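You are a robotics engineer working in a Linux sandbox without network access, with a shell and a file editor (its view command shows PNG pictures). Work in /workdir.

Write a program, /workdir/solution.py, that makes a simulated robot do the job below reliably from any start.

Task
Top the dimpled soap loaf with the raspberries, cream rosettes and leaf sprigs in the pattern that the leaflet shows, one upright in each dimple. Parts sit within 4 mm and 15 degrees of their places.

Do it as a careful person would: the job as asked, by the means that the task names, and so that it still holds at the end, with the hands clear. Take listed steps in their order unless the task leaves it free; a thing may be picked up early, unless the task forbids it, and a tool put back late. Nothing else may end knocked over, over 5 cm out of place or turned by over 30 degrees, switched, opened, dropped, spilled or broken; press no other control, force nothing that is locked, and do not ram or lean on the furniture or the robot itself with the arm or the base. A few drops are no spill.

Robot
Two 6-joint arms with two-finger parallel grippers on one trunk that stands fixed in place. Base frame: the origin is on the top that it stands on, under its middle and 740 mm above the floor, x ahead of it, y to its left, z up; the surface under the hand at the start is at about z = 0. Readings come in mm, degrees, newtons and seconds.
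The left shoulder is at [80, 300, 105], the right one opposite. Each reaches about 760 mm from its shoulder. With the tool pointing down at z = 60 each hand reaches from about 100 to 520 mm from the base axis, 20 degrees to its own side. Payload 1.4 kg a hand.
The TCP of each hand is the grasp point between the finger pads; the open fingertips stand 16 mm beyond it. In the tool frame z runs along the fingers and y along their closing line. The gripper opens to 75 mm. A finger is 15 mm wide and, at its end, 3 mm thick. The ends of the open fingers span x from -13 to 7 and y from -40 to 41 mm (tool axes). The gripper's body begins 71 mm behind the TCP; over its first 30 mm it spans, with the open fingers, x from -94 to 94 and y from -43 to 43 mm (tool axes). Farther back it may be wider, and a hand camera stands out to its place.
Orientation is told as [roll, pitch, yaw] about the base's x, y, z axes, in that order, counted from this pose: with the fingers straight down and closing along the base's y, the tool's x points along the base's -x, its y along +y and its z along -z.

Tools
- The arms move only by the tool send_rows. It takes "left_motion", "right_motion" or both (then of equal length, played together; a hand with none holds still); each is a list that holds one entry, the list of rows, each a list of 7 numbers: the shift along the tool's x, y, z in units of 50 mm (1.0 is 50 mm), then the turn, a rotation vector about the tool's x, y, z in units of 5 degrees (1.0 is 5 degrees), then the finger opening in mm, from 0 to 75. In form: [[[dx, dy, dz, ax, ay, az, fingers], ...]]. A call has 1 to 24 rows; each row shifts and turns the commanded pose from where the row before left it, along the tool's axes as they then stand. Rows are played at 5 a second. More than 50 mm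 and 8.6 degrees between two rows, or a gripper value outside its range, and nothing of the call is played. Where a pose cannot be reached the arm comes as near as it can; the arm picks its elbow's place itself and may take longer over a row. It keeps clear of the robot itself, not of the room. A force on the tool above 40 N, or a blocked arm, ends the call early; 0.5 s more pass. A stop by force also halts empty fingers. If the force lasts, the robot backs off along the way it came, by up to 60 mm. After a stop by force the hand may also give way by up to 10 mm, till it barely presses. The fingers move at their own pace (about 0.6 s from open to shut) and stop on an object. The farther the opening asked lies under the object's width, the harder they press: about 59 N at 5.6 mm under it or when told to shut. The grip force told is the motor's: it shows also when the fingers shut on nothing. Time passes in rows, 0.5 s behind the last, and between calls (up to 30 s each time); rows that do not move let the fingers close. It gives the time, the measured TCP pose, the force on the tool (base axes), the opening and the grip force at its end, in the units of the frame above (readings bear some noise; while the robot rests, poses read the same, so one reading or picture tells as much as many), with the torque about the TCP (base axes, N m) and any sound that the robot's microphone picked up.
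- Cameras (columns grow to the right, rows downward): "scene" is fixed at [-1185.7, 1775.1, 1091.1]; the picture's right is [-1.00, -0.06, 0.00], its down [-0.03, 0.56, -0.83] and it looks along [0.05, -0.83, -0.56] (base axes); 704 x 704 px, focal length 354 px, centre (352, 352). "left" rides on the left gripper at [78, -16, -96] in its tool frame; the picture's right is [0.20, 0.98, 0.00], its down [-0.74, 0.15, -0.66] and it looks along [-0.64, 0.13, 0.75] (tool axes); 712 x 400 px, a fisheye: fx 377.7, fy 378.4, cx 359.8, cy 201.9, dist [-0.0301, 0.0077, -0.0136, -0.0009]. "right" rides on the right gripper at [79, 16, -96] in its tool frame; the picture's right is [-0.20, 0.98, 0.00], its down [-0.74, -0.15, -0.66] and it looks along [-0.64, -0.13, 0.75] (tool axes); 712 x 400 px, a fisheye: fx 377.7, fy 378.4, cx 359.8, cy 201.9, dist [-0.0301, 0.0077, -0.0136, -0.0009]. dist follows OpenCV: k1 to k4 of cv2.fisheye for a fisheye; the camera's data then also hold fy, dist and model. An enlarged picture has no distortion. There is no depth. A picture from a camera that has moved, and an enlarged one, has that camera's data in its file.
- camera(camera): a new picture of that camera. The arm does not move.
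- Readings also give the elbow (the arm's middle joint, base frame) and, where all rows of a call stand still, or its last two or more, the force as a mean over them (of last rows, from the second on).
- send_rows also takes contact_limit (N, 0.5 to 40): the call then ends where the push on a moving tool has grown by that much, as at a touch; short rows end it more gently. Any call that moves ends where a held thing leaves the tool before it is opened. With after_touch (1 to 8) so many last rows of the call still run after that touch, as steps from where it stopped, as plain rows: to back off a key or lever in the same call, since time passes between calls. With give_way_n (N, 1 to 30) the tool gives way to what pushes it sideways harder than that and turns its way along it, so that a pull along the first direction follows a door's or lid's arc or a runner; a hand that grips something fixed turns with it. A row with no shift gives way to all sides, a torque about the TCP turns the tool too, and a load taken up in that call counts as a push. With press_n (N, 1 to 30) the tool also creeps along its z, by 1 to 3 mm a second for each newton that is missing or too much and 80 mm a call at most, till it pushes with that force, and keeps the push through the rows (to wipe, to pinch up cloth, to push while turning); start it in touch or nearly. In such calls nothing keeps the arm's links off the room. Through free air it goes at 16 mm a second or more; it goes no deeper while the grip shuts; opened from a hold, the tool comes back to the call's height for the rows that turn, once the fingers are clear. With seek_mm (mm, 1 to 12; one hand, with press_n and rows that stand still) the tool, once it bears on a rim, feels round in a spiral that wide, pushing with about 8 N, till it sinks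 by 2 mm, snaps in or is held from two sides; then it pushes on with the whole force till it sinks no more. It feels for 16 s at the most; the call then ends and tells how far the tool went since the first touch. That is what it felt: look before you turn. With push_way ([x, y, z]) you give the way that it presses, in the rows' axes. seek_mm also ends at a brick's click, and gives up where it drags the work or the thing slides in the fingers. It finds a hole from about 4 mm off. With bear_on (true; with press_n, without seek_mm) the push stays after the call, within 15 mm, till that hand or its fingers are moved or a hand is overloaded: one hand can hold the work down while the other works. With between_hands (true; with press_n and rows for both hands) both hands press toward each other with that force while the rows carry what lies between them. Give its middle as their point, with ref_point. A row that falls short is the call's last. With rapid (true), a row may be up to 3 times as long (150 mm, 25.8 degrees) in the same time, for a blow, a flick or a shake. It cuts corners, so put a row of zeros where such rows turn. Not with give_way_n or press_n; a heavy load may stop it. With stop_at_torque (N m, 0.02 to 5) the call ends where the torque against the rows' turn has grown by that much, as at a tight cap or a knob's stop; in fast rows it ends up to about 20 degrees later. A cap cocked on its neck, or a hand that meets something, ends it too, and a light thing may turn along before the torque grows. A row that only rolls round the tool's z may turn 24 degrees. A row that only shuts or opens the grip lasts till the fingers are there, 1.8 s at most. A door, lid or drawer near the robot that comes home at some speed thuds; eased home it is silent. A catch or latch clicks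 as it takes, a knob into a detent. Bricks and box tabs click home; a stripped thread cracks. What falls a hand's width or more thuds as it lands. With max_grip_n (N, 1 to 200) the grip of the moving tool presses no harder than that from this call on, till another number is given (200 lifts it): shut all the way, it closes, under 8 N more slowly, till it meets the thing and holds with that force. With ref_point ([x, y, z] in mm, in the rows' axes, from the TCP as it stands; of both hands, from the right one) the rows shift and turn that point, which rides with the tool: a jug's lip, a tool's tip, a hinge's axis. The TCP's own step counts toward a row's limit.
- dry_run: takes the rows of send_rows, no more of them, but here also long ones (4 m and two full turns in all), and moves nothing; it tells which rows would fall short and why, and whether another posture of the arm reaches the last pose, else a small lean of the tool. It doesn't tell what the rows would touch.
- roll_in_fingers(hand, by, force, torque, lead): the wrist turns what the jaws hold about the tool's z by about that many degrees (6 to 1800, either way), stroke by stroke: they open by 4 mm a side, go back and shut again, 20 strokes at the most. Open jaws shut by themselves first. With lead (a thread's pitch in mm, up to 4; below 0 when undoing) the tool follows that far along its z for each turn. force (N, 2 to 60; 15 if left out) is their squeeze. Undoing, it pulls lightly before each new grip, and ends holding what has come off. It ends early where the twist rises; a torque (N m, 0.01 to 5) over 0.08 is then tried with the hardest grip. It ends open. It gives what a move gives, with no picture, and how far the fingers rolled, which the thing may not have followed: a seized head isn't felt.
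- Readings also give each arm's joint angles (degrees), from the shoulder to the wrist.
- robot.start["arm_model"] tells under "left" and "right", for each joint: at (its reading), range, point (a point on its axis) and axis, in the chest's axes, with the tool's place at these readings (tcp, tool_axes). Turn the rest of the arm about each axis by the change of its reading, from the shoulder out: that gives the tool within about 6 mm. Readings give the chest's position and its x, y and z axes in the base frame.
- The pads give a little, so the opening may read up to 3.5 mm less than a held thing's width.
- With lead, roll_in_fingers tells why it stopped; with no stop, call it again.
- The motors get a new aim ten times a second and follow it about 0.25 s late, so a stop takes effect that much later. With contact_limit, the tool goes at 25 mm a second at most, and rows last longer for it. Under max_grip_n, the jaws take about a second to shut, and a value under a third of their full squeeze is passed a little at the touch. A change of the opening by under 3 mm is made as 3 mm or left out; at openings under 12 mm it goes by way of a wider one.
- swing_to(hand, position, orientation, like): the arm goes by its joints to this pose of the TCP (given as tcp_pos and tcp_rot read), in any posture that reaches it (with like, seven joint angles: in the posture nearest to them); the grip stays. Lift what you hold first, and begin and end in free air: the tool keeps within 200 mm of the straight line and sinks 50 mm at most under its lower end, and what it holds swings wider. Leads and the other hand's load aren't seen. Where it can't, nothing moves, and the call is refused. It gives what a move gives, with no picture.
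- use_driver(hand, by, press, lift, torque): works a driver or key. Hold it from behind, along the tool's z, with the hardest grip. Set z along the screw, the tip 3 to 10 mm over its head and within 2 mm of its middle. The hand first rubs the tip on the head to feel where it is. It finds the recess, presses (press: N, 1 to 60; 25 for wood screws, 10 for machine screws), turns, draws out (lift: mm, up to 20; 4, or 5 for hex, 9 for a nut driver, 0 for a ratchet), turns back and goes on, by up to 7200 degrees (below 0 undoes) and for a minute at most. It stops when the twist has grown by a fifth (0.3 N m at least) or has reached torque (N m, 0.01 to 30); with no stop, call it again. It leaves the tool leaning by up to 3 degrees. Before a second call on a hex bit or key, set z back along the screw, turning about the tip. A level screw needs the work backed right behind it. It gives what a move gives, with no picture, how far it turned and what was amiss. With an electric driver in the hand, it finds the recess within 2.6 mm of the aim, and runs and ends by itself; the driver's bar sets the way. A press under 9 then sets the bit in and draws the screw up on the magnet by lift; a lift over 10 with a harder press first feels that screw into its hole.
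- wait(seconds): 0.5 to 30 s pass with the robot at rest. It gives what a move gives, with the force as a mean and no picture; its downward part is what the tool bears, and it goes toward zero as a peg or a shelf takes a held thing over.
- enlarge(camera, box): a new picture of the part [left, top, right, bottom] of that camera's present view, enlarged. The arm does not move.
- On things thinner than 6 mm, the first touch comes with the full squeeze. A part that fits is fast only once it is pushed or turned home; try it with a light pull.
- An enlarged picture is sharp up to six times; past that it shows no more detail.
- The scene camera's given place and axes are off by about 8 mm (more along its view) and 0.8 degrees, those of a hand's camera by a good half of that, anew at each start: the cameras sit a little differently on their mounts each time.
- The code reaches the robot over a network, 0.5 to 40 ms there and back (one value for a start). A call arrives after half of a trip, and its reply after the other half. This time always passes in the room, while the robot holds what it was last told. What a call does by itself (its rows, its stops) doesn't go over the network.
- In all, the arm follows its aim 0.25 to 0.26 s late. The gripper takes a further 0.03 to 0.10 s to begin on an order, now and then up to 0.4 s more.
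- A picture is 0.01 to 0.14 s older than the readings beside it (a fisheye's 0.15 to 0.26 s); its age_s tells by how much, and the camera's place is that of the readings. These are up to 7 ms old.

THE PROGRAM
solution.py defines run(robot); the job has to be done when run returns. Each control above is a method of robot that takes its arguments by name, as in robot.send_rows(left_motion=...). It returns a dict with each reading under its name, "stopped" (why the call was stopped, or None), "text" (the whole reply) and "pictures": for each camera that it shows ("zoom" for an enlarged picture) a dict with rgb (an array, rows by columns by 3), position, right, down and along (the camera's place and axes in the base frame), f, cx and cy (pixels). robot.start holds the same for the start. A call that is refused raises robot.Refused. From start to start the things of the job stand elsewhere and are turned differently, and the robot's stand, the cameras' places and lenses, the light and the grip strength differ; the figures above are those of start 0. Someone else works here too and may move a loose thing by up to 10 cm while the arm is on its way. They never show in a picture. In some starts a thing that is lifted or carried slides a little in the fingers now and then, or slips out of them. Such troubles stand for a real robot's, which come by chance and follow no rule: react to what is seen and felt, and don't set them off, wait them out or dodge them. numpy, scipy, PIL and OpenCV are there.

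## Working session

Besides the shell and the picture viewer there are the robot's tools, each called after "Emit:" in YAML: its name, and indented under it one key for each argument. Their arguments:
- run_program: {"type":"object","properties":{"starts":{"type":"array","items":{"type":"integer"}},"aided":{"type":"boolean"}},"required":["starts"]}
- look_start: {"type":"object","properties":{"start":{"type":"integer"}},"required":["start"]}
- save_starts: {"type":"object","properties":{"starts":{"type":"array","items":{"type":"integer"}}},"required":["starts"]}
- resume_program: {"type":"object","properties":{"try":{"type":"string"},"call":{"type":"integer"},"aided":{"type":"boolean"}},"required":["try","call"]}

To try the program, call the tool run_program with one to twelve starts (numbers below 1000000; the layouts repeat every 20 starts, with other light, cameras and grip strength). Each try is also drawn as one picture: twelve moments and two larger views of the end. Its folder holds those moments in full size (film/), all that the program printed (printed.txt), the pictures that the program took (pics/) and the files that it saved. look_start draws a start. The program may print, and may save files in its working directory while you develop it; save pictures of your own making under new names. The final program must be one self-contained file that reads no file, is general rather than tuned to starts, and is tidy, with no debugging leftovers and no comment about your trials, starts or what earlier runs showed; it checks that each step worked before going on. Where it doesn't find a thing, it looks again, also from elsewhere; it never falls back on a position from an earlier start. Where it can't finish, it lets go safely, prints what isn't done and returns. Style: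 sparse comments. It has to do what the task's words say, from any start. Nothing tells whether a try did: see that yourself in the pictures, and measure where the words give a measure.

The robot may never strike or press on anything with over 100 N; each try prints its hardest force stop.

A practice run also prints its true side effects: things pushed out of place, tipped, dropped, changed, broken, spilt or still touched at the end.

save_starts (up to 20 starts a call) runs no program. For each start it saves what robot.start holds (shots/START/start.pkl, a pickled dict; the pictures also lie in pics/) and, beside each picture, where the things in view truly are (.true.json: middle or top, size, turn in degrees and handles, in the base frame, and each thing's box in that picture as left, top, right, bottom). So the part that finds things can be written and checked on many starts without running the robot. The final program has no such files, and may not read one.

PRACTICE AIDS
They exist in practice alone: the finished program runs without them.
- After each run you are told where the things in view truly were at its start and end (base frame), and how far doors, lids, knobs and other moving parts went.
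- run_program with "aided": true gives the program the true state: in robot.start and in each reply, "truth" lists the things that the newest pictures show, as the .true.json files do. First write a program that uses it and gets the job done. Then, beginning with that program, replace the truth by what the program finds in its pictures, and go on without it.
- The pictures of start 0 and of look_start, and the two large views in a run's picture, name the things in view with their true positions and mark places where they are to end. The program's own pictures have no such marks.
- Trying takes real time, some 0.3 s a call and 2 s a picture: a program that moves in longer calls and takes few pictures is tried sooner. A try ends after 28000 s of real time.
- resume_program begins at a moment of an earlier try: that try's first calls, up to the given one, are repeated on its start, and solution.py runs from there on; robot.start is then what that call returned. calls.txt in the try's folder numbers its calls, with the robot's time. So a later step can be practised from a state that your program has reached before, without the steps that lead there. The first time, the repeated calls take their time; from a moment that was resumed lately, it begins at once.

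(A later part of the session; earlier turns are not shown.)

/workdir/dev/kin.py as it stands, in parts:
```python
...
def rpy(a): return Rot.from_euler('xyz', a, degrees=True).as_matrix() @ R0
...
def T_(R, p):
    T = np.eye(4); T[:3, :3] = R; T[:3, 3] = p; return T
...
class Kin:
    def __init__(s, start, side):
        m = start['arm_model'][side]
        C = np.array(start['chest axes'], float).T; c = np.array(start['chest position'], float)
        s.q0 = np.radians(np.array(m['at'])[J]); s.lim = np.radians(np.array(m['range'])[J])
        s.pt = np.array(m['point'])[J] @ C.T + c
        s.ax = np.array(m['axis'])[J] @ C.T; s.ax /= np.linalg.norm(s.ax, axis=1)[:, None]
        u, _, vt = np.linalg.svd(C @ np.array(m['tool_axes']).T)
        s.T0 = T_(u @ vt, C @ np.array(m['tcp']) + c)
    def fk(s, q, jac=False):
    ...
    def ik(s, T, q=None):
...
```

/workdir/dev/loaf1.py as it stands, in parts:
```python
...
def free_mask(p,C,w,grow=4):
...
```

```bash
cd /workdir/dev; cat > t6.py <<'EOF'
from loaf1 import *
np.set_printoptions(precision=2,suppress=True,linewidth=170)
for s in (1,2,7,0):
  L=pickle.load(open(f'../runs/004_start{s}/log.pkl','rb')); st=L[0][1]
  for side in ('left','right'):
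    k=Kin(st,side); prev=None; A=[]; fe=[]
    for l in L[1:]:
        if l[2]['side']!=side or l[0][-1]=='z': continue
        rd=l[2]['read']; q=np.radians(np.array(rd[side+'_joint angles'])[J]); Tr=T_(rpy(rd[side+'_tcp_rot']),rd[side+'_tcp_pos'])
        qr=k.ik(Tr,q)[0]; qc=k.ik(l[2]['cmd'],q)[0]; fe.append(k.fk(q)[:3,3]-Tr[:3,3])
        if prev is not None:
            if l[0]=='loafs' and s==1 and side=='left': print('dcmd',np.degrees(qc-prev[0]),'dq',np.degrees(qr-prev[1]),'lag',np.degrees(qc-qr), Tr[:3,3]-prev[2])
            if l[0] in('loaf','tray'): A.append(np.r_[np.degrees(qc-prev[0]),np.degrees(qc-qr)])
        prev=(qc,qr,Tr[:3,3])
    A=np.array(A); print(s,side,'fk err',np.abs(fe).max(0))
    for sg in (1,-1): print('   ',sg,' '.join('%5.2f+-%.2f'%(np.median(v),v.std()) if len(v:=A[A[:,j]*sg>2,6+j]) else '    -     ' for j in range(6)))
EOF
python3 t6.py
```

```text
Traceback (most recent call last):
  File "/workdir/dev/t6.py", line 4, in <module>
    L=pickle.load(open(f'../runs/004_start{s}/log.pkl','rb')); st=L[0][1]
      ^^^^^^
NameError: name 'pickle' is not defined. Did you forget to import 'pickle'?
```

```bash
cd /workdir/dev; sed -i '1i import pickle' t6.py; python3 t6.py
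```

```text
dcmd [-0.   -0.03  0.49 -0.46  0.   -0.  ] dq [-0.05 -0.07  0.55 -0.17 -0.02 -0.03] lag [-0.37 -0.14 -0.26  0.11  0.09 -0.07] [-0.4  1.5 -2.1]
dcmd [-0.3   0.19 -0.23  0.02 -0.06 -0.3 ] dq [-0.22  0.01  0.04 -0.05 -0.02 -0.12] lag [-0.45  0.04 -0.52  0.18  0.05 -0.25] [ 1.2  0.5 -0.2]
dcmd [ 0.61 -0.37  0.45 -0.03  0.12  0.6 ] dq [ 0.25  0.03 -0.1   0.09  0.05  0.24] lag [-0.09 -0.36  0.03  0.06  0.13  0.1 ] [-1.3 -0.7  0.3]
dcmd [-0.29 -0.81  0.98 -0.19 -0.06 -0.29] dq [-0.18 -0.81  1.   -0.2  -0.02 -0.08] lag [-0.2  -0.36  0.01  0.07  0.08 -0.11] [-0.6  3.7 -0.1]
dcmd [ 0.58  1.63 -1.97  0.38  0.12  0.57] dq [ 0.35  0.65 -1.16 -0.01  0.06  0.3 ] lag [ 0.03  0.61 -0.8   0.46  0.15  0.16] [ 0.3 -5.5  1.7]
dcmd [ 0.    0.    0.45 -0.45 -0.    0.  ] dq [-0.07 -0.06  0.33 -0.43 -0.03 -0.1 ] lag [ 0.05  0.2  -0.33 -0.07  0.26  0.19] [ 0.5 -0.1 -1.1]
dcmd [-0.32  0.2  -0.21 -0.05 -0.07 -0.32] dq [-0.16 -0.01  0.01  0.03  0.04 -0.15] lag [-0.1   0.42 -0.55 -0.16  0.15  0.02] [0.8 0.8 0. ]
dcmd [ 0.64 -0.4   0.43  0.11  0.15  0.64] dq [ 0.47  0.03 -0.06  0.03  0.01  0.36] lag [ 0.07 -0.02 -0.07 -0.08  0.28  0.3 ] [-2.2 -1.7  0.1]
dcmd [-0.38 -0.77  0.83 -0.13 -0.09 -0.37] dq [-0.22 -0.59  0.82 -0.04  0.06 -0.07] lag [-0.09 -0.2  -0.06 -0.17  0.14 -0.  ] [-0.6  3.8 -0.9]
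dcmd [ 0.75  1.55 -1.66  0.27  0.17  0.74] dq [ 0.59  0.86 -1.08 -0.02  0.04  0.52] lag [ 0.06  0.48 -0.64  0.12  0.27  0.22] [-0.3 -6.3  0.8]
1 left fk err [0.58 0.51 0.48]
    1  0.02+-0.06  0.52+-1.14 -0.09+-0.64  0.45+-0.22  0.17+-0.12  0.18+-0.17
    -1 -0.27+-0.17 -0.15+-0.24 -0.62+-0.37 -0.04+-0.91 -0.38+-0.13 -0.23+-0.30
1 right fk err [0.51 0.62 0.63]
    1  0.24+-0.18  0.51+-0.53  0.13+-0.45  0.43+-0.12  0.32+-0.10  0.38+-0.24
    -1 -0.13+-0.33 -0.12+-0.25 -0.40+-0.55  0.06+-0.57 -0.19+-0.17 -0.19+-0.39
2 left fk err [0.52 0.28 0.51]
    1  0.08+-0.14  0.35+-0.19  0.06+-0.16  0.22+-0.11  0.15+-0.15  0.29+-0.32
    -1  0.02+-0.17  0.05+-0.15 -0.32+-0.08 -0.06+-0.19 -0.23+-0.15 -0.06+-0.23
2 right fk err [0.65 0.47 0.57]
    1  0.11+-0.18  0.34+-0.18  0.07+-0.19  0.23+-0.26  0.18+-0.12 -0.05+-0.20
    -1 -0.23+-0.11 -0.21+-0.28 -0.50+-0.25 -0.10+-0.15 -0.36+-0.13 -0.39+-0.15
7 left fk err [0.62 0.4  0.64]
    1  0.14+-0.24  0.24+-0.15  0.19+-0.22  0.38+-0.11 -0.03+-0.22  0.15+-0.34
    -1 -0.29+-0.16 -0.23+-0.11 -0.36+-0.29 -0.22+-0.42 -0.42+-0.14 -0.05+-0.26
7 right fk err [0.6  0.35 0.49]
    1  0.07+-0.10  0.56+-2.75  0.36+-2.50  0.49+-0.33  0.11+-0.24  0.27+-0.30
    -1  0.09+-0.43 -0.15+-0.31 -0.56+-2.72 -0.27+-3.30 -0.33+-0.12 -0.16+-0.18
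0 left fk err [0.6  0.37 0.84]
    1  0.24+-0.05  0.25+-0.39  0.23+-0.30  0.04+-0.27  0.10+-0.23  0.06+-0.22
    -1 -0.12+-0.06 -0.36+-0.29  0.04+-0.62 -0.40+-0.27 -0.23+-0.09 -0.41+-0.05
0 right fk err [0.58 0.46 0.47]
    1  0.21+-0.11  0.36+-2.21  0.12+-1.40  0.32+-0.27  0.14+-0.21  0.25+-0.14
    -1 -0.10+-0.22 -0.35+-0.09 -0.35+-1.32 -0.18+-1.83 -0.06+-0.14 -0.06+-0.15
```

```bash
cd /workdir/dev; cat > t7.py <<'EOF'
import pickle,json
from loaf1 import *
np.set_printoptions(precision=2,suppress=True,linewidth=170)
S,CS=pickle.load(open('fing.pkl','rb'))
for s in range(20):
    d=pickle.load(open(f'../shots/{s}/start.pkl','rb')); o=[]
    for side in ('left','right'):
        p=d['pictures'][side]; f=np.log(cv2.GaussianBlur(p['rgb'].astype(np.float32),(0,0),0.8)+6); a=f[...,0]-f[...,1]; b=f[...,1]-f[...,2]
        fr=free_mask(p,CS[s,side],75)>5; m=fr&(b>0.2)&(b<0.7)&(a>-.02)&(a<.4); m[250:]=0
        t='table a %.2f b %.2f(%.2f-%.2f) G %3d'%(np.median(a[m]),np.median(b[m]),*np.percentile(b[m],[3,97]),np.median(p['rgb'][...,1][m]))
        if side=='right':
            m=fr&(a<-.1)&(b<0.05); m[150:]=0
            if m.sum()>500: t+=' blue %.2f %.2f G %3d'%(np.median(a[m]),np.median(b[m]),np.median(p['rgb'][...,1][m]))
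            m=fr&(a<.08)&(b>0.35)&(f[...,1]<4.3); m[110:]=0
            if m.sum()>300: t+=' leaf %.2f %.2f G %3d'%(np.median(a[m]),np.median(b[m]),np.median(p['rgb'][...,1][m]))
        else:
            m=fr&(a>.7); m[90:]=0; m[:,:250]=0
            t+=' rasp %.2f %.2f'%(np.median(a[m]),np.median(b[m])) if m.sum()>300 else ' '*15
        o.append(t)
    print('%2d'%s,' | '.join(o))
EOF
python3 t7.py
```

```text
 0 table a 0.14 b 0.28(0.24-0.33) G 128                | table a 0.12 b 0.27(0.22-0.32) G 143 blue -0.15 -0.08 G  88 leaf -0.06 0.55 G  34
 1 table a 0.15 b 0.29(0.24-0.34) G 154                | table a 0.10 b 0.28(0.24-0.33) G 151 blue -0.17 -0.06 G  97 leaf -0.07 0.57 G  38
 2 table a 0.12 b 0.23(0.20-0.28) G 158 rasp 0.85 0.01 | table a 0.10 b 0.25(0.22-0.30) G 160
 3 table a 0.09 b 0.24(0.20-0.30) G 142 rasp 0.82 0.01 | table a 0.08 b 0.29(0.25-0.33) G 148 blue -0.20 -0.06 G 116 leaf -0.10 0.56 G  46
 4 table a 0.11 b 0.22(0.20-0.59) G 182                | table a 0.14 b 0.27(0.21-0.33) G 118 blue -0.16 -0.10 G 101 leaf -0.07 0.54 G  36
 5 table a 0.12 b 0.23(0.20-0.65) G 169                | table a 0.13 b 0.24(0.20-0.68) G 144 blue -0.17 -0.11 G  95
 6 table a 0.16 b 0.32(0.27-0.37) G 143                | table a 0.19 b 0.32(0.27-0.38) G 150 blue -0.12 -0.03 G  68 leaf 0.03 0.64 G  43
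 7 table a 0.10 b 0.21(0.20-0.26) G 122                | table a 0.09 b 0.22(0.20-0.27) G 109 blue -0.19 -0.14 G  88 leaf -0.11 0.50 G  32
 8 table a 0.17 b 0.30(0.26-0.35) G 166                | table a 0.15 b 0.29(0.24-0.34) G 137 blue -0.14 -0.06 G 108 leaf -0.05 0.51 G  46
 9 table a 0.15 b 0.27(0.23-0.55) G 151 rasp 0.95 0.07 | table a 0.12 b 0.26(0.21-0.32) G 158 blue -0.16 -0.08 G 112 leaf -0.06 0.55 G  44
10 table a 0.12 b 0.28(0.24-0.32) G 153                | table a 0.09 b 0.22(0.20-0.27) G 132 blue -0.19 -0.12 G  92 leaf -0.05 0.58 G  48
11 table a 0.12 b 0.27(0.22-0.32) G 120                | table a 0.11 b 0.31(0.27-0.36) G 116 blue -0.17 -0.04 G  77 leaf -0.09 0.58 G  30
12 table a 0.18 b 0.32(0.27-0.37) G 141                | table a 0.20 b 0.35(0.22-0.42) G 128 blue -0.11 -0.02 G  80 leaf 0.02 0.53 G  42
13 table a 0.15 b 0.25(0.22-0.29) G 171                | table a 0.10 b 0.25(0.21-0.30) G 156 blue -0.17 -0.09 G 115 leaf -0.08 0.54 G  40
14 table a 0.11 b 0.21(0.20-0.31) G 154                | table a 0.15 b 0.27(0.23-0.31) G 129 blue -0.12 -0.08 G  93 leaf -0.03 0.54 G  37
15 table a 0.14 b 0.26(0.21-0.32) G 139 rasp 0.91 0.03 | table a 0.12 b 0.25(0.20-0.52) G 147 blue -0.16 -0.10 G 105 leaf -0.06 0.54 G  38
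16 table a 0.10 b 0.21(0.20-0.25) G 172                | table a 0.06 b 0.22(0.20-0.58) G 170 blue -0.21 -0.13 G 129 leaf -0.13 0.49 G  45
17 table a 0.07 b 0.22(0.20-0.26) G 139                | table a 0.11 b 0.26(0.22-0.30) G 141 blue -0.16 -0.09 G  94 leaf -0.08 0.53 G  36
18 table a 0.12 b 0.30(0.25-0.35) G 122                | table a 0.16 b 0.33(0.29-0.36) G  98
19 table a 0.09 b 0.23(0.20-0.26) G 144                | table a 0.10 b 0.26(0.22-0.31) G 153 blue -0.17 -0.08 G 102 leaf -0.08 0.53 G  41
```

```bash
cd /workdir/dev; cat > p1_geom.py <<'EOF'
"""Tops the soap loaf with raspberries, rosettes and leaf sprigs as the leaflet shows.

Lengths are in mm. A hand's pose is that of its tool axes at the middle of the fingertips.
"""
import cv2
import numpy as np
from scipy import ndimage
from scipy.spatial.transform import Rotation

DEG = np.pi / 180
UP = np.array([0.0, 0.0, 1.0])
DOWN = np.diag([-1.0, 1.0, -1.0, 1.0])


# ---------------------------------------------------------------- geometry

def pose(R=np.eye(3), p=(0, 0, 0)):
    T = np.eye(4)
    T[:3, :3], T[:3, 3] = R, p
    return T


def shift(x, y, z):
    return pose(p=(x, y, z))


def turn(axis, angle):
    """Rotations about x, y or z (0, 1, 2), one for each angle."""
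    T = np.zeros(np.shape(angle) + (4, 4)) + np.eye(4)
    i, j = (axis + 1) % 3, (axis + 2) % 3
    T[..., i, i] = T[..., j, j] = np.cos(angle)
    T[..., j, i] = np.sin(angle)
    T[..., i, j] = -np.sin(angle)
    return T


def twist(x):
    return pose(cv2.Rodrigues(np.array(x[3:], float))[0], x[:3])


def untwist(T):
    return np.concatenate([T[..., :3, 3], Rotation.from_matrix(T[..., :3, :3]).as_rotvec()], -1)


inv = np.linalg.inv


def apply(T, X):
    return np.asarray(X, float) @ T[:3, :3].T + T[:3, 3]


def norm(v):
    return np.linalg.norm(v, axis=-1)


def unit(v):
    return v / (norm(v)[..., None] + 1e-12)


def flat(xy_yaw):
    T = turn(2, np.asarray(xy_yaw)[..., 2])
    T[..., :2, 3] = np.asarray(xy_yaw)[..., :2]
    return T


def grasp_pose(p, yaw, tilt):
    """Fingertips at p, heading yaw, the fingers pointing forward of straight down by tilt."""
    T = turn(2, yaw) @ turn(1, -np.asarray(tilt)) @ DOWN
    T[..., :3, 3] = p
    return T


def raised(T, dz):
    return shift(0, 0, dz) @ T


def circle(n):
    a = np.arange(n) * 2 * np.pi / n
    return np.c_[np.cos(a), np.sin(a), np.zeros(n)]


def grid(xs, ys, zs):
    return np.stack(np.meshgrid(xs, ys, zs, indexing="ij"), -1).reshape(-1, 3).astype(float)


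TIP = shift(0, 0, 16)


class Chain:
    """Closed-form kinematics: base yaw, three pitch joints, wrist swing, tool roll."""

    def __init__(self, start, side):
        model = start["arm_model"][side]
        joints = [0, 1, 3, 4, 5, 6]
        chest = pose(np.transpose(start["chest axes"]), start["chest position"])
        P = apply(chest, np.array(model["point"])[joints])
        tool = chest @ pose(np.transpose(model["tool_axes"]), model["tcp"])
        self.base = np.r_[P[0, :2], 0]
        self.shoulder = np.array([norm(P[1, :2] - P[0, :2]), 0, P[1, 2]])
        self.upper, self.fore = norm(P[2] - P[1]), norm(P[3] - P[2])
        self.tool = (tool[:3, 3] - P[4]) @ tool[:3, 2]
        wrist = tool[:3, 3] - self.tool * tool[:3, 2] - P[3]
        ahead = (wrist @ chest[:3, :3] @ np.array(model["axis"][5])) * np.sign(model["axis"][5][0])
        self.link = np.array([-ahead, 0, np.sqrt(wrist @ wrist - ahead ** 2)])
        self.tool += TIP[2, 3]
        here = self.ik(tool @ TIP)
        self.limits = here[:, None] + (np.array(model["range"]) - np.array(model["at"])[:, None])[joints] * DEG
        self.limits[0] = -140 * DEG, 140 * DEG

    def frames(self, q):
        """The frame after each joint, and last the fingertips."""
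        q = np.asarray(q)
        steps = [(self.base, 2), (self.shoulder, 1), (self.upper * UP, 1), (self.fore * UP, 1),
                 (self.link, 0), (0 * UP, 2)]
        T, out = np.eye(4), []
        for j, (offset, axis) in enumerate(steps):
            T = T @ pose(p=offset) @ turn(axis, q[..., j])
            out.append(T)
        return np.stack(out + [T @ shift(0, 0, self.tool)], -3)

    def fk(self, q):
        return self.frames(q)[..., 6, :, :]

    def ik(self, T):
        """Joint angles, nan where the pose is too far."""
        w = T[..., :3, 3] - self.tool * T[..., :3, 2] - self.base
        yaw = np.arctan2(w[..., 1], w[..., 0])
        M = turn(2, -yaw) @ T
        pitch = np.arctan2(M[..., 0, 2], M[..., 2, 2]) % (2 * np.pi)
        link = turn(1, pitch)[..., :3, :3] @ self.link
        x = norm(w[..., :2]) - link[..., 0] - self.shoulder[0]
        z = w[..., 2] - link[..., 2] - self.shoulder[2]
        c = (x * x + z * z - self.upper ** 2 - self.fore ** 2) / (2 * self.upper * self.fore)
        elbow = np.arccos(np.where(np.abs(c) <= 1, c, np.nan))
        lean = np.arctan2(x, z) - np.arctan2(self.fore * np.sin(elbow), self.upper + self.fore * np.cos(elbow))
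        return np.stack([yaw, lean, elbow, pitch - lean - elbow, -np.arcsin(np.clip(M[..., 1, 2], -1, 1)),
                         np.arctan2(M[..., 1, 0], M[..., 1, 1])], -1)

    def jacobian(self, q):
        """How the fingertips move, in their own axes, with each joint."""
        F = self.frames(q)
        F = inv(F[..., 6:, :, :]) @ F[..., :6, :, :]
        axes = np.stack([F[..., j, :3, a] for j, a in enumerate((2, 1, 1, 1, 0, 2))], -2)
        return np.swapaxes(np.concatenate([np.cross(F[..., :3, 3], axes), axes], -1), -1, -2)

    def gravity(self, q):
        """Rough torque of the links' weight on each joint (N m)."""
        F = self.frames(q)
        P = F[:, :3, 3]
        centres = np.r_[(P[1:4] + P[2:5]) / 2, [P[5], (P[5] + P[6]) / 2]]
        torque = np.zeros(6)
        for j, axis in zip(range(1, 5), (1, 1, 1, 0)):
            arms = np.cross(F[j, :3, axis], centres[j - 1:] - P[j])[:, 2]
            torque[j] = -9.81e-3 * arms @ np.array([1.5, 1.0, 0.45, 0.4, 0.7])[j - 1:]
        return torque

    def slack(self, q):
        """The least distance from a joint's stop or a singular posture, in degrees."""
        low = self.limits[:, 0] + np.array([0, 30, 14, 0, 10, 0]) * DEG
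        high = self.limits[:, 1] - np.array([0, 10, 25, 0, 10, 0]) * DEG
        return np.nan_to_num(np.minimum(q - low, high - q).min(-1), nan=-1.0) / DEG


EOF
python3 -c "
from p1_geom import *
import pickle
np.set_printoptions(precision=2,suppress=True,linewidth=170)
for s in (1,5):
  L=pickle.load(open('../runs/004_start1/log.pkl','rb')); st=pickle.load(open(f'../shots/{s}/start.pkl','rb'))
  for side in ('left','right'):
    c=Chain(st,side); print(c.base,c.shoulder,c.upper,c.fore,c.link,c.tool,(c.limits/DEG).T.round(1).tolist())
    E=[]
    for l in L[1:]:
        if l[2]['side']!=side: continue
        rd=l[2]['read']; T=pose(Rotation.from_euler('xyz',rd[side+'_tcp_rot'],degrees=True).as_matrix(),rd[side+'_tcp_pos'])@DOWN@TIP
        q=c.ik(T); j=np.array(rd[side+'_joint angles'])[[0,1,3,4,5,6]]; assert np.abs(c.fk(q)-T).max()<1e-6
        E.append(np.r_[q/DEG-j,(q/DEG+j)[[0,4,5]]])
    print(np.mean(E,0),np.std(E,0))
print(c.gravity(q), np.abs(np.stack([untwist(inv(c.fk(q))@c.fk(q+1e-5*e))/1e-5 for e in np.eye(6)],1)-c.jacobian(q)).max())
"
```

```text
[ 60.1 300.    0. ] [ 20.    0.  105.1] 264.0285211866324 252.25649644756427 [44.06  0.   74.  ] 182.32867000000002 [[-140.0, -88.0, -11.8, -74.2, -87.2, -118.8], [140.0, 118.0, 161.2, 101.8, 88.8, 117.2]]
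[-87.04   1.36 -15.05  14.15 -96.69 -24.84  -1.43  89.69  -1.41] [66.64  1.29  1.16  0.39 14.73 49.84  3.35  0.78  3.32]
[  60.1 -300.     0. ] [ 20.    0.  105.1] 264.0363043219625 252.25126362418882 [43.99  0.   74.09] 182.21237999999997 [[-140.0, -88.0, -11.8, -74.2, -88.0, -118.0], [140.0, 118.0, 161.2, 101.8, 88.0, 118.0]]
[ -0.89   0.58 -14.35  13.95 -90.14  -0.9   78.02  87.74 -12.71] [ 2.26  1.01  1.27  0.55  0.57  2.23 54.37  9.56 32.43]
[ 60.1 300.    0. ] [ 19.98   0.   105.1 ] 263.9890906836871 252.2797058821815 [43.13  0.   74.39] 182.34579000000002 [[-140.0, -88.0, -11.9, -74.1, -87.6, -142.4], [140.0, 118.0, 161.1, 101.9, 88.4, 93.6]]
[-87.04   1.13 -14.85  14.18 -96.69 -24.84  -1.43  89.69  -1.41] [66.64  1.29  1.13  0.35 14.73 49.85  3.36  0.78  3.32]
[  60.1 -300.     0. ] [ 20.    0.  105.1] 264.03602026996236 252.19193087805172 [43.94  0.   74.  ] 182.36032999999998 [[-140.0, -88.0, -11.8, -74.2, -88.0, -117.9], [140.0, 118.0, 161.2, 101.8, 88.0, 118.1]]
[ -0.89   0.58 -14.36  13.96 -90.14  -0.9   78.02  87.74 -12.71] [ 2.27  1.01  1.27  0.56  0.57  2.23 54.37  9.56 32.44]
[ 0.    4.42  4.68 -0.25  0.    0.  ] 0.0018140412439322517
```

```bash
cd /workdir; ls; ls dev runs; cat dev/p1_geom.py
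```

```text
dev
pics
runs
shots
solution.py
start0
dev:
D.pkl
D2.pkl
D3.pkl
D4.pkl
cam.py
ex1.py
ex2.py
ex_common.py
fing.pkl
fing.py
fing2.py
kin.py
loaf1.py
nom.pkl
p1_geom.py
t1.py
t2.py
t3.py
t4.py
t5.py
t6.py
t7.py
view.py

runs:
002_start1
003_start0
004_start0
004_start1
004_start2
004_start7
"""Tops the soap loaf with raspberries, rosettes and leaf sprigs as the leaflet shows.

Lengths are in mm. A hand's pose is that of its tool axes at the middle of the fingertips.
"""
import cv2
import numpy as np
from scipy import ndimage
from scipy.spatial.transform import Rotation

DEG = np.pi / 180
UP = np.array([0.0, 0.0, 1.0])
DOWN = np.diag([-1.0, 1.0, -1.0, 1.0])


# ---------------------------------------------------------------- geometry

def pose(R=np.eye(3), p=(0, 0, 0)):
    T = np.eye(4)
    T[:3, :3], T[:3, 3] = R, p
    return T


def shift(x, y, z):
    return pose(p=(x, y, z))


def turn(axis, angle):
    """Rotations about x, y or z (0, 1, 2), one for each angle."""
    T = np.zeros(np.shape(angle) + (4, 4)) + np.eye(4)
    i, j = (axis + 1) % 3, (axis + 2) % 3
    T[..., i, i] = T[..., j, j] = np.cos(angle)
    T[..., j, i] = np.sin(angle)
    T[..., i, j] = -np.sin(angle)
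    return T


def twist(x):
    return pose(cv2.Rodrigues(np.array(x[3:], float))[0], x[:3])


def untwist(T):
    return np.concatenate([T[..., :3, 3], Rotation.from_matrix(T[..., :3, :3]).as_rotvec()], -1)


inv = np.linalg.inv


def apply(T, X):
    return np.asarray(X, float) @ T[:3, :3].T + T[:3, 3]


def norm(v):
    return np.linalg.norm(v, axis=-1)


def unit(v):
    return v / (norm(v)[..., None] + 1e-12)


def flat(xy_yaw):
    T = turn(2, np.asarray(xy_yaw)[..., 2])
    T[..., :2, 3] = np.asarray(xy_yaw)[..., :2]
    return T


def grasp_pose(p, yaw, tilt):
    """Fingertips at p, heading yaw, the fingers pointing forward of straight down by tilt."""
    T = turn(2, yaw) @ turn(1, -np.asarray(tilt)) @ DOWN
    T[..., :3, 3] = p
    return T


def raised(T, dz):
    return shift(0, 0, dz) @ T


def circle(n):
    a = np.arange(n) * 2 * np.pi / n
    return np.c_[np.cos(a), np.sin(a), np.zeros(n)]


def grid(xs, ys, zs):
    return np.stack(np.meshgrid(xs, ys, zs, indexing="ij"), -1).reshape(-1, 3).astype(float)


TIP = shift(0, 0, 16)


class Chain:
    """Closed-form kinematics: base yaw, three pitch joints, wrist swing, tool roll."""

    def __init__(self, start, side):
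        model = start["arm_model"][side]
        joints = [0, 1, 3, 4, 5, 6]
        chest = pose(np.transpose(start["chest axes"]), start["chest position"])
        P = apply(chest, np.array(model["point"])[joints])
        tool = chest @ pose(np.transpose(model["tool_axes"]), model["tcp"])
        self.base = np.r_[P[0, :2], 0]
        self.shoulder = np.array([norm(P[1, :2] - P[0, :2]), 0, P[1, 2]])
        self.upper, self.fore = norm(P[2] - P[1]), norm(P[3] - P[2])
        self.tool = (tool[:3, 3] - P[4]) @ tool[:3, 2]
        wrist = tool[:3, 3] - self.tool * tool[:3, 2] - P[3]
        ahead = (wrist @ chest[:3, :3] @ np.array(model["axis"][5])) * np.sign(model["axis"][5][0])
        self.link = np.array([-ahead, 0, np.sqrt(wrist @ wrist - ahead ** 2)])
        self.tool += TIP[2, 3]
        here = self.ik(tool @ TIP)
        self.limits = here[:, None] + (np.array(model["range"]) - np.array(model["at"])[:, None])[joints] * DEG
        self.limits[0] = -140 * DEG, 140 * DEG

    def frames(self, q):
        """The frame after each joint, and last the fingertips."""
        q = np.asarray(q)
        steps = [(self.base, 2), (self.shoulder, 1), (self.upper * UP, 1), (self.fore * UP, 1),
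                 (self.link, 0), (0 * UP, 2)]
        T, out = np.eye(4), []
        for j, (offset, axis) in enumerate(steps):
            T = T @ pose(p=offset) @ turn(axis, q[..., j])
            out.append(T)
        return np.stack(out + [T @ shift(0, 0, self.tool)], -3)

    def fk(self, q):
        return self.frames(q)[..., 6, :, :]

    def ik(self, T):
        """Joint angles, nan where the pose is too far."""
        w = T[..., :3, 3] - self.tool * T[..., :3, 2] - self.base
        yaw = np.arctan2(w[..., 1], w[..., 0])
        M = turn(2, -yaw) @ T
        pitch = np.arctan2(M[..., 0, 2], M[..., 2, 2]) % (2 * np.pi)
        link = turn(1, pitch)[..., :3, :3] @ self.link
        x = norm(w[..., :2]) - link[..., 0] - self.shoulder[0]
        z = w[..., 2] - link[..., 2] - self.shoulder[2]
        c = (x * x + z * z - self.upper ** 2 - self.fore ** 2) / (2 * self.upper * self.fore)
        elbow = np.arccos(np.where(np.abs(c) <= 1, c, np.nan))
        lean = np.arctan2(x, z) - np.arctan2(self.fore * np.sin(elbow), self.upper + self.fore * np.cos(elbow))
        return np.stack([yaw, lean, elbow, pitch - lean - elbow, -np.arcsin(np.clip(M[..., 1, 2], -1, 1)),
                         np.arctan2(M[..., 1, 0], M[..., 1, 1])], -1)

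    def jacobian(self, q):
        """How the fingertips move, in their own axes, with each joint."""
        F = self.frames(q)
        F = inv(F[..., 6:, :, :]) @ F[..., :6, :, :]
        axes = np.stack([F[..., j, :3, a] for j, a in enumerate((2, 1, 1, 1, 0, 2))], -2)
        return np.swapaxes(np.concatenate([np.cross(F[..., :3, 3], axes), axes], -1), -1, -2)

    def gravity(self, q):
        """Rough torque of the links' weight on each joint (N m)."""
        F = self.frames(q)
        P = F[:, :3, 3]
        centres = np.r_[(P[1:4] + P[2:5]) / 2, [P[5], (P[5] + P[6]) / 2]]
        torque = np.zeros(6)
        for j, axis in zip(range(1, 5), (1, 1, 1, 0)):
            arms = np.cross(F[j, :3, axis], centres[j - 1:] - P[j])[:, 2]
            torque[j] = -9.81e-3 * arms @ np.array([1.5, 1.0, 0.45, 0.4, 0.7])[j - 1:]
        return torque

    def slack(self, q):
        """The least distance from a joint's stop or a singular posture, in degrees."""
        low = self.limits[:, 0] + np.array([0, 30, 14, 0, 10, 0]) * DEG
        high = self.limits[:, 1] - np.array([0, 10, 25, 0, 10, 0]) * DEG
        return np.nan_to_num(np.minimum(q - low, high - q).min(-1), nan=-1.0) / DEG
```

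```bash
cd /workdir/dev; cat kin.py; cat cam.py; cat ex_common.py; cat view.py
```

```text
import numpy as np, cv2
from scipy.spatial.transform import Rotation as Rot
R0 = np.diag([-1.0, 1.0, -1.0])
def rv(v): return cv2.Rodrigues(np.asarray(v, float))[0]
def lg(R): return Rot.from_matrix(R).as_rotvec()
def rpy(a): return Rot.from_euler('xyz', a, degrees=True).as_matrix() @ R0
def to_rpy(R): return Rot.from_matrix(R @ R0).as_euler('xyz', degrees=True)
def T_(R, p):
    T = np.eye(4); T[:3, :3] = R; T[:3, 3] = p; return T
def inv(T): return T_(T[:3, :3].T, -T[:3, :3].T @ T[:3, 3])
def tool(p, yaw, tilt):
    return T_(rpy([0, -tilt, yaw]), p)
J = [0, 1, 3, 4, 5, 6]
class Kin:
    def __init__(s, start, side):
        m = start['arm_model'][side]
        C = np.array(start['chest axes'], float).T; c = np.array(start['chest position'], float)
        s.q0 = np.radians(np.array(m['at'])[J]); s.lim = np.radians(np.array(m['range'])[J])
        s.pt = np.array(m['point'])[J] @ C.T + c
        s.ax = np.array(m['axis'])[J] @ C.T; s.ax /= np.linalg.norm(s.ax, axis=1)[:, None]
        u, _, vt = np.linalg.svd(C @ np.array(m['tool_axes']).T)
        s.T0 = T_(u @ vt, C @ np.array(m['tcp']) + c)
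    def fk(s, q, jac=False):
        R = np.eye(3); t = np.zeros(3); P = []; A = []
        for i in range(6):
            P.append(R @ s.pt[i] + t); A.append(R @ s.ax[i])
            r = rv(s.ax[i] * (q[i] - s.q0[i]))
            t = t + R @ (s.pt[i] - r @ s.pt[i]); R = R @ r
        T = T_(R, t) @ s.T0
        if not jac: return T
        P = np.array(P); A = np.array(A)
        return T, np.vstack([np.cross(A, T[:3, 3] - P).T, A.T]), P
    def ik(s, T, q=None):
        q = s.q0.copy() if q is None else q.copy()
        w = np.array([1, 1, 1, 200, 200, 200.])
        for _ in range(40):
            F, Jm, _p = s.fk(q, True)
            e = np.r_[T[:3, 3] - F[:3, 3], lg(T[:3, :3] @ F[:3, :3].T)] * w
            if np.linalg.norm(e) < 0.05: break
            Jm = Jm * w[:, None]
            d = np.linalg.solve(Jm.T @ Jm + 25 * np.eye(6), Jm.T @ e)
            q = np.clip(q + d * min(1, 0.5 / np.abs(d).max()), s.lim[:, 0], s.lim[:, 1])
        return q, np.linalg.norm(e)
from kin import *
def cam_pose(p):
    u, _, vt = np.linalg.svd(np.c_[p['right'], p['down'], p['along']])
    return T_(u @ vt, p['position'])
def proj(p, X):
    X = np.asarray(X, float)
    if p.get('model') == 'fisheye':
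        r = np.hypot(X[..., 0], X[..., 1]) + 1e-9; th = np.arctan2(r, X[..., 2]); k = p['dist']; t2 = th * th
        s = th * (1 + t2 * (k[0] + t2 * (k[1] + t2 * (k[2] + t2 * k[3])))) / r
        s = np.where(th < 1.3, s, 1e4)
        return np.stack([p['cx'] + p['f'] * s * X[..., 0], p['cy'] + p['fy'] * s * X[..., 1]], -1)
    return np.stack([p['cx'] + p['f'] * X[..., 0] / X[..., 2], p['cy'] + p.get('fy', p['f']) * X[..., 1] / X[..., 2]], -1)
def ray(p, uv):
    uv = np.asarray(uv, float)
    x = (uv[..., 0] - p['cx']) / p['f']; y = (uv[..., 1] - p['cy']) / p.get('fy', p['f'])
    if p.get('model') != 'fisheye':
        v = np.stack([x, y, np.ones_like(x)], -1); return v / np.linalg.norm(v, axis=-1, keepdims=True)
    r = np.hypot(x, y) + 1e-12; th = r.copy(); k = p['dist']
    for _ in range(12):
        t2 = th * th; th = r / (1 + t2 * (k[0] + t2 * (k[1] + t2 * (k[2] + t2 * k[3]))))
    return np.stack([np.sin(th) * x / r, np.sin(th) * y / r, np.cos(th)], -1)
def app(T, X): return np.asarray(X, float) @ T[:3, :3].T + T[:3, 3]
def rectify(p, T, xr, yr, z, res=2., img=None):
    xs = np.arange(xr[0], xr[1], 1 / res); ys = np.arange(yr[1], yr[0], -1 / res)
    X = np.stack(list(np.meshgrid(xs, ys)) + [np.full((len(ys), len(xs)), z)], -1)
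    uv = (proj(p, app(T, X)) - 0.5).astype(np.float32)
    return cv2.remap(p['rgb'] if img is None else img, uv[..., 0], uv[..., 1], cv2.INTER_LINEAR)
def loaf_T(t): return T_(rv([0, 0, np.radians(t['yaw'])]), [t['centre'][0], t['centre'][1], 0])
import pickle, time
LOG = []
def keep(tag, r, **kw):
    d = {k: v for k, v in r.items() if k != 'pictures'}
    d['pictures'] = {c: dict(p) for c, p in r.get('pictures', {}).items()}
    LOG.append((tag, d, kw))
def dump(): pickle.dump(LOG, open('log.pkl', 'wb'))
class Arm:
    def __init__(s, robot, side):
        s.r = robot; s.side = side; s.kin = Kin(robot.start, side)
        s.last = robot.start; s.cmd = s.pose(); s.open = 75.
    def pose(s): return T_(rpy(s.last[s.side + '_tcp_rot']), s.last[s.side + '_tcp_pos'])
    def rows(s, T, step=30., turn=6., n=None):
        d = T[:3, 3] - s.cmd[:3, 3]; w = lg(s.cmd[:3, :3].T @ T[:3, :3])
        n = n or max(1, int(np.ceil(max(np.linalg.norm(d) / step, np.degrees(np.linalg.norm(w)) / turn))))
        out = []
        for i in range(n):
            R = s.cmd[:3, :3] @ rv(w * i / n)
            out.append([*(R.T @ d / n / 50), *(np.degrees(w) / n / 5), s.open])
        s.cmd = T.copy()
        return [[float(x) for x in r] for r in out]
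    def go(s, T, hold=0, kw={}, **k):
        rows = s.rows(T, **k) + [[0.] * 6 + [s.open]] * hold
        for i in range(0, len(rows), 24):
            s.last = s.r.send_rows(**{s.side + '_motion': [rows[i:i + 24]]}, **kw)
        return s.last
    def err(s):
        P = s.pose(); return np.round(np.r_[P[:3, 3] - s.cmd[:3, 3], np.degrees(lg(P[:3, :3] @ s.cmd[:3, :3].T))], 1)
import pickle, sys, numpy as np, cv2
from PIL import Image
def mosaic(ims, cols, out, scale=1.0, labels=None):
    h = max(i.shape[0] for i in ims); w = max(i.shape[1] for i in ims)
    rows = (len(ims) + cols - 1) // cols
    W = np.zeros((rows * h, cols * w, 3), np.uint8)
    for k, im in enumerate(ims):
        im = np.ascontiguousarray(im).copy()
        if im.ndim == 2: im = np.dstack([im] * 3)
        if labels: cv2.putText(im, str(labels[k]), (5, 18), 0, 0.55, (0, 255, 255), 1, cv2.LINE_AA)
        W[k // cols * h:k // cols * h + im.shape[0], k % cols * w:k % cols * w + im.shape[1]] = im
    if scale != 1: W = cv2.resize(W, None, fx=scale, fy=scale, interpolation=cv2.INTER_AREA if scale < 1 else cv2.INTER_CUBIC)
    Image.fromarray(W).save(out)
```

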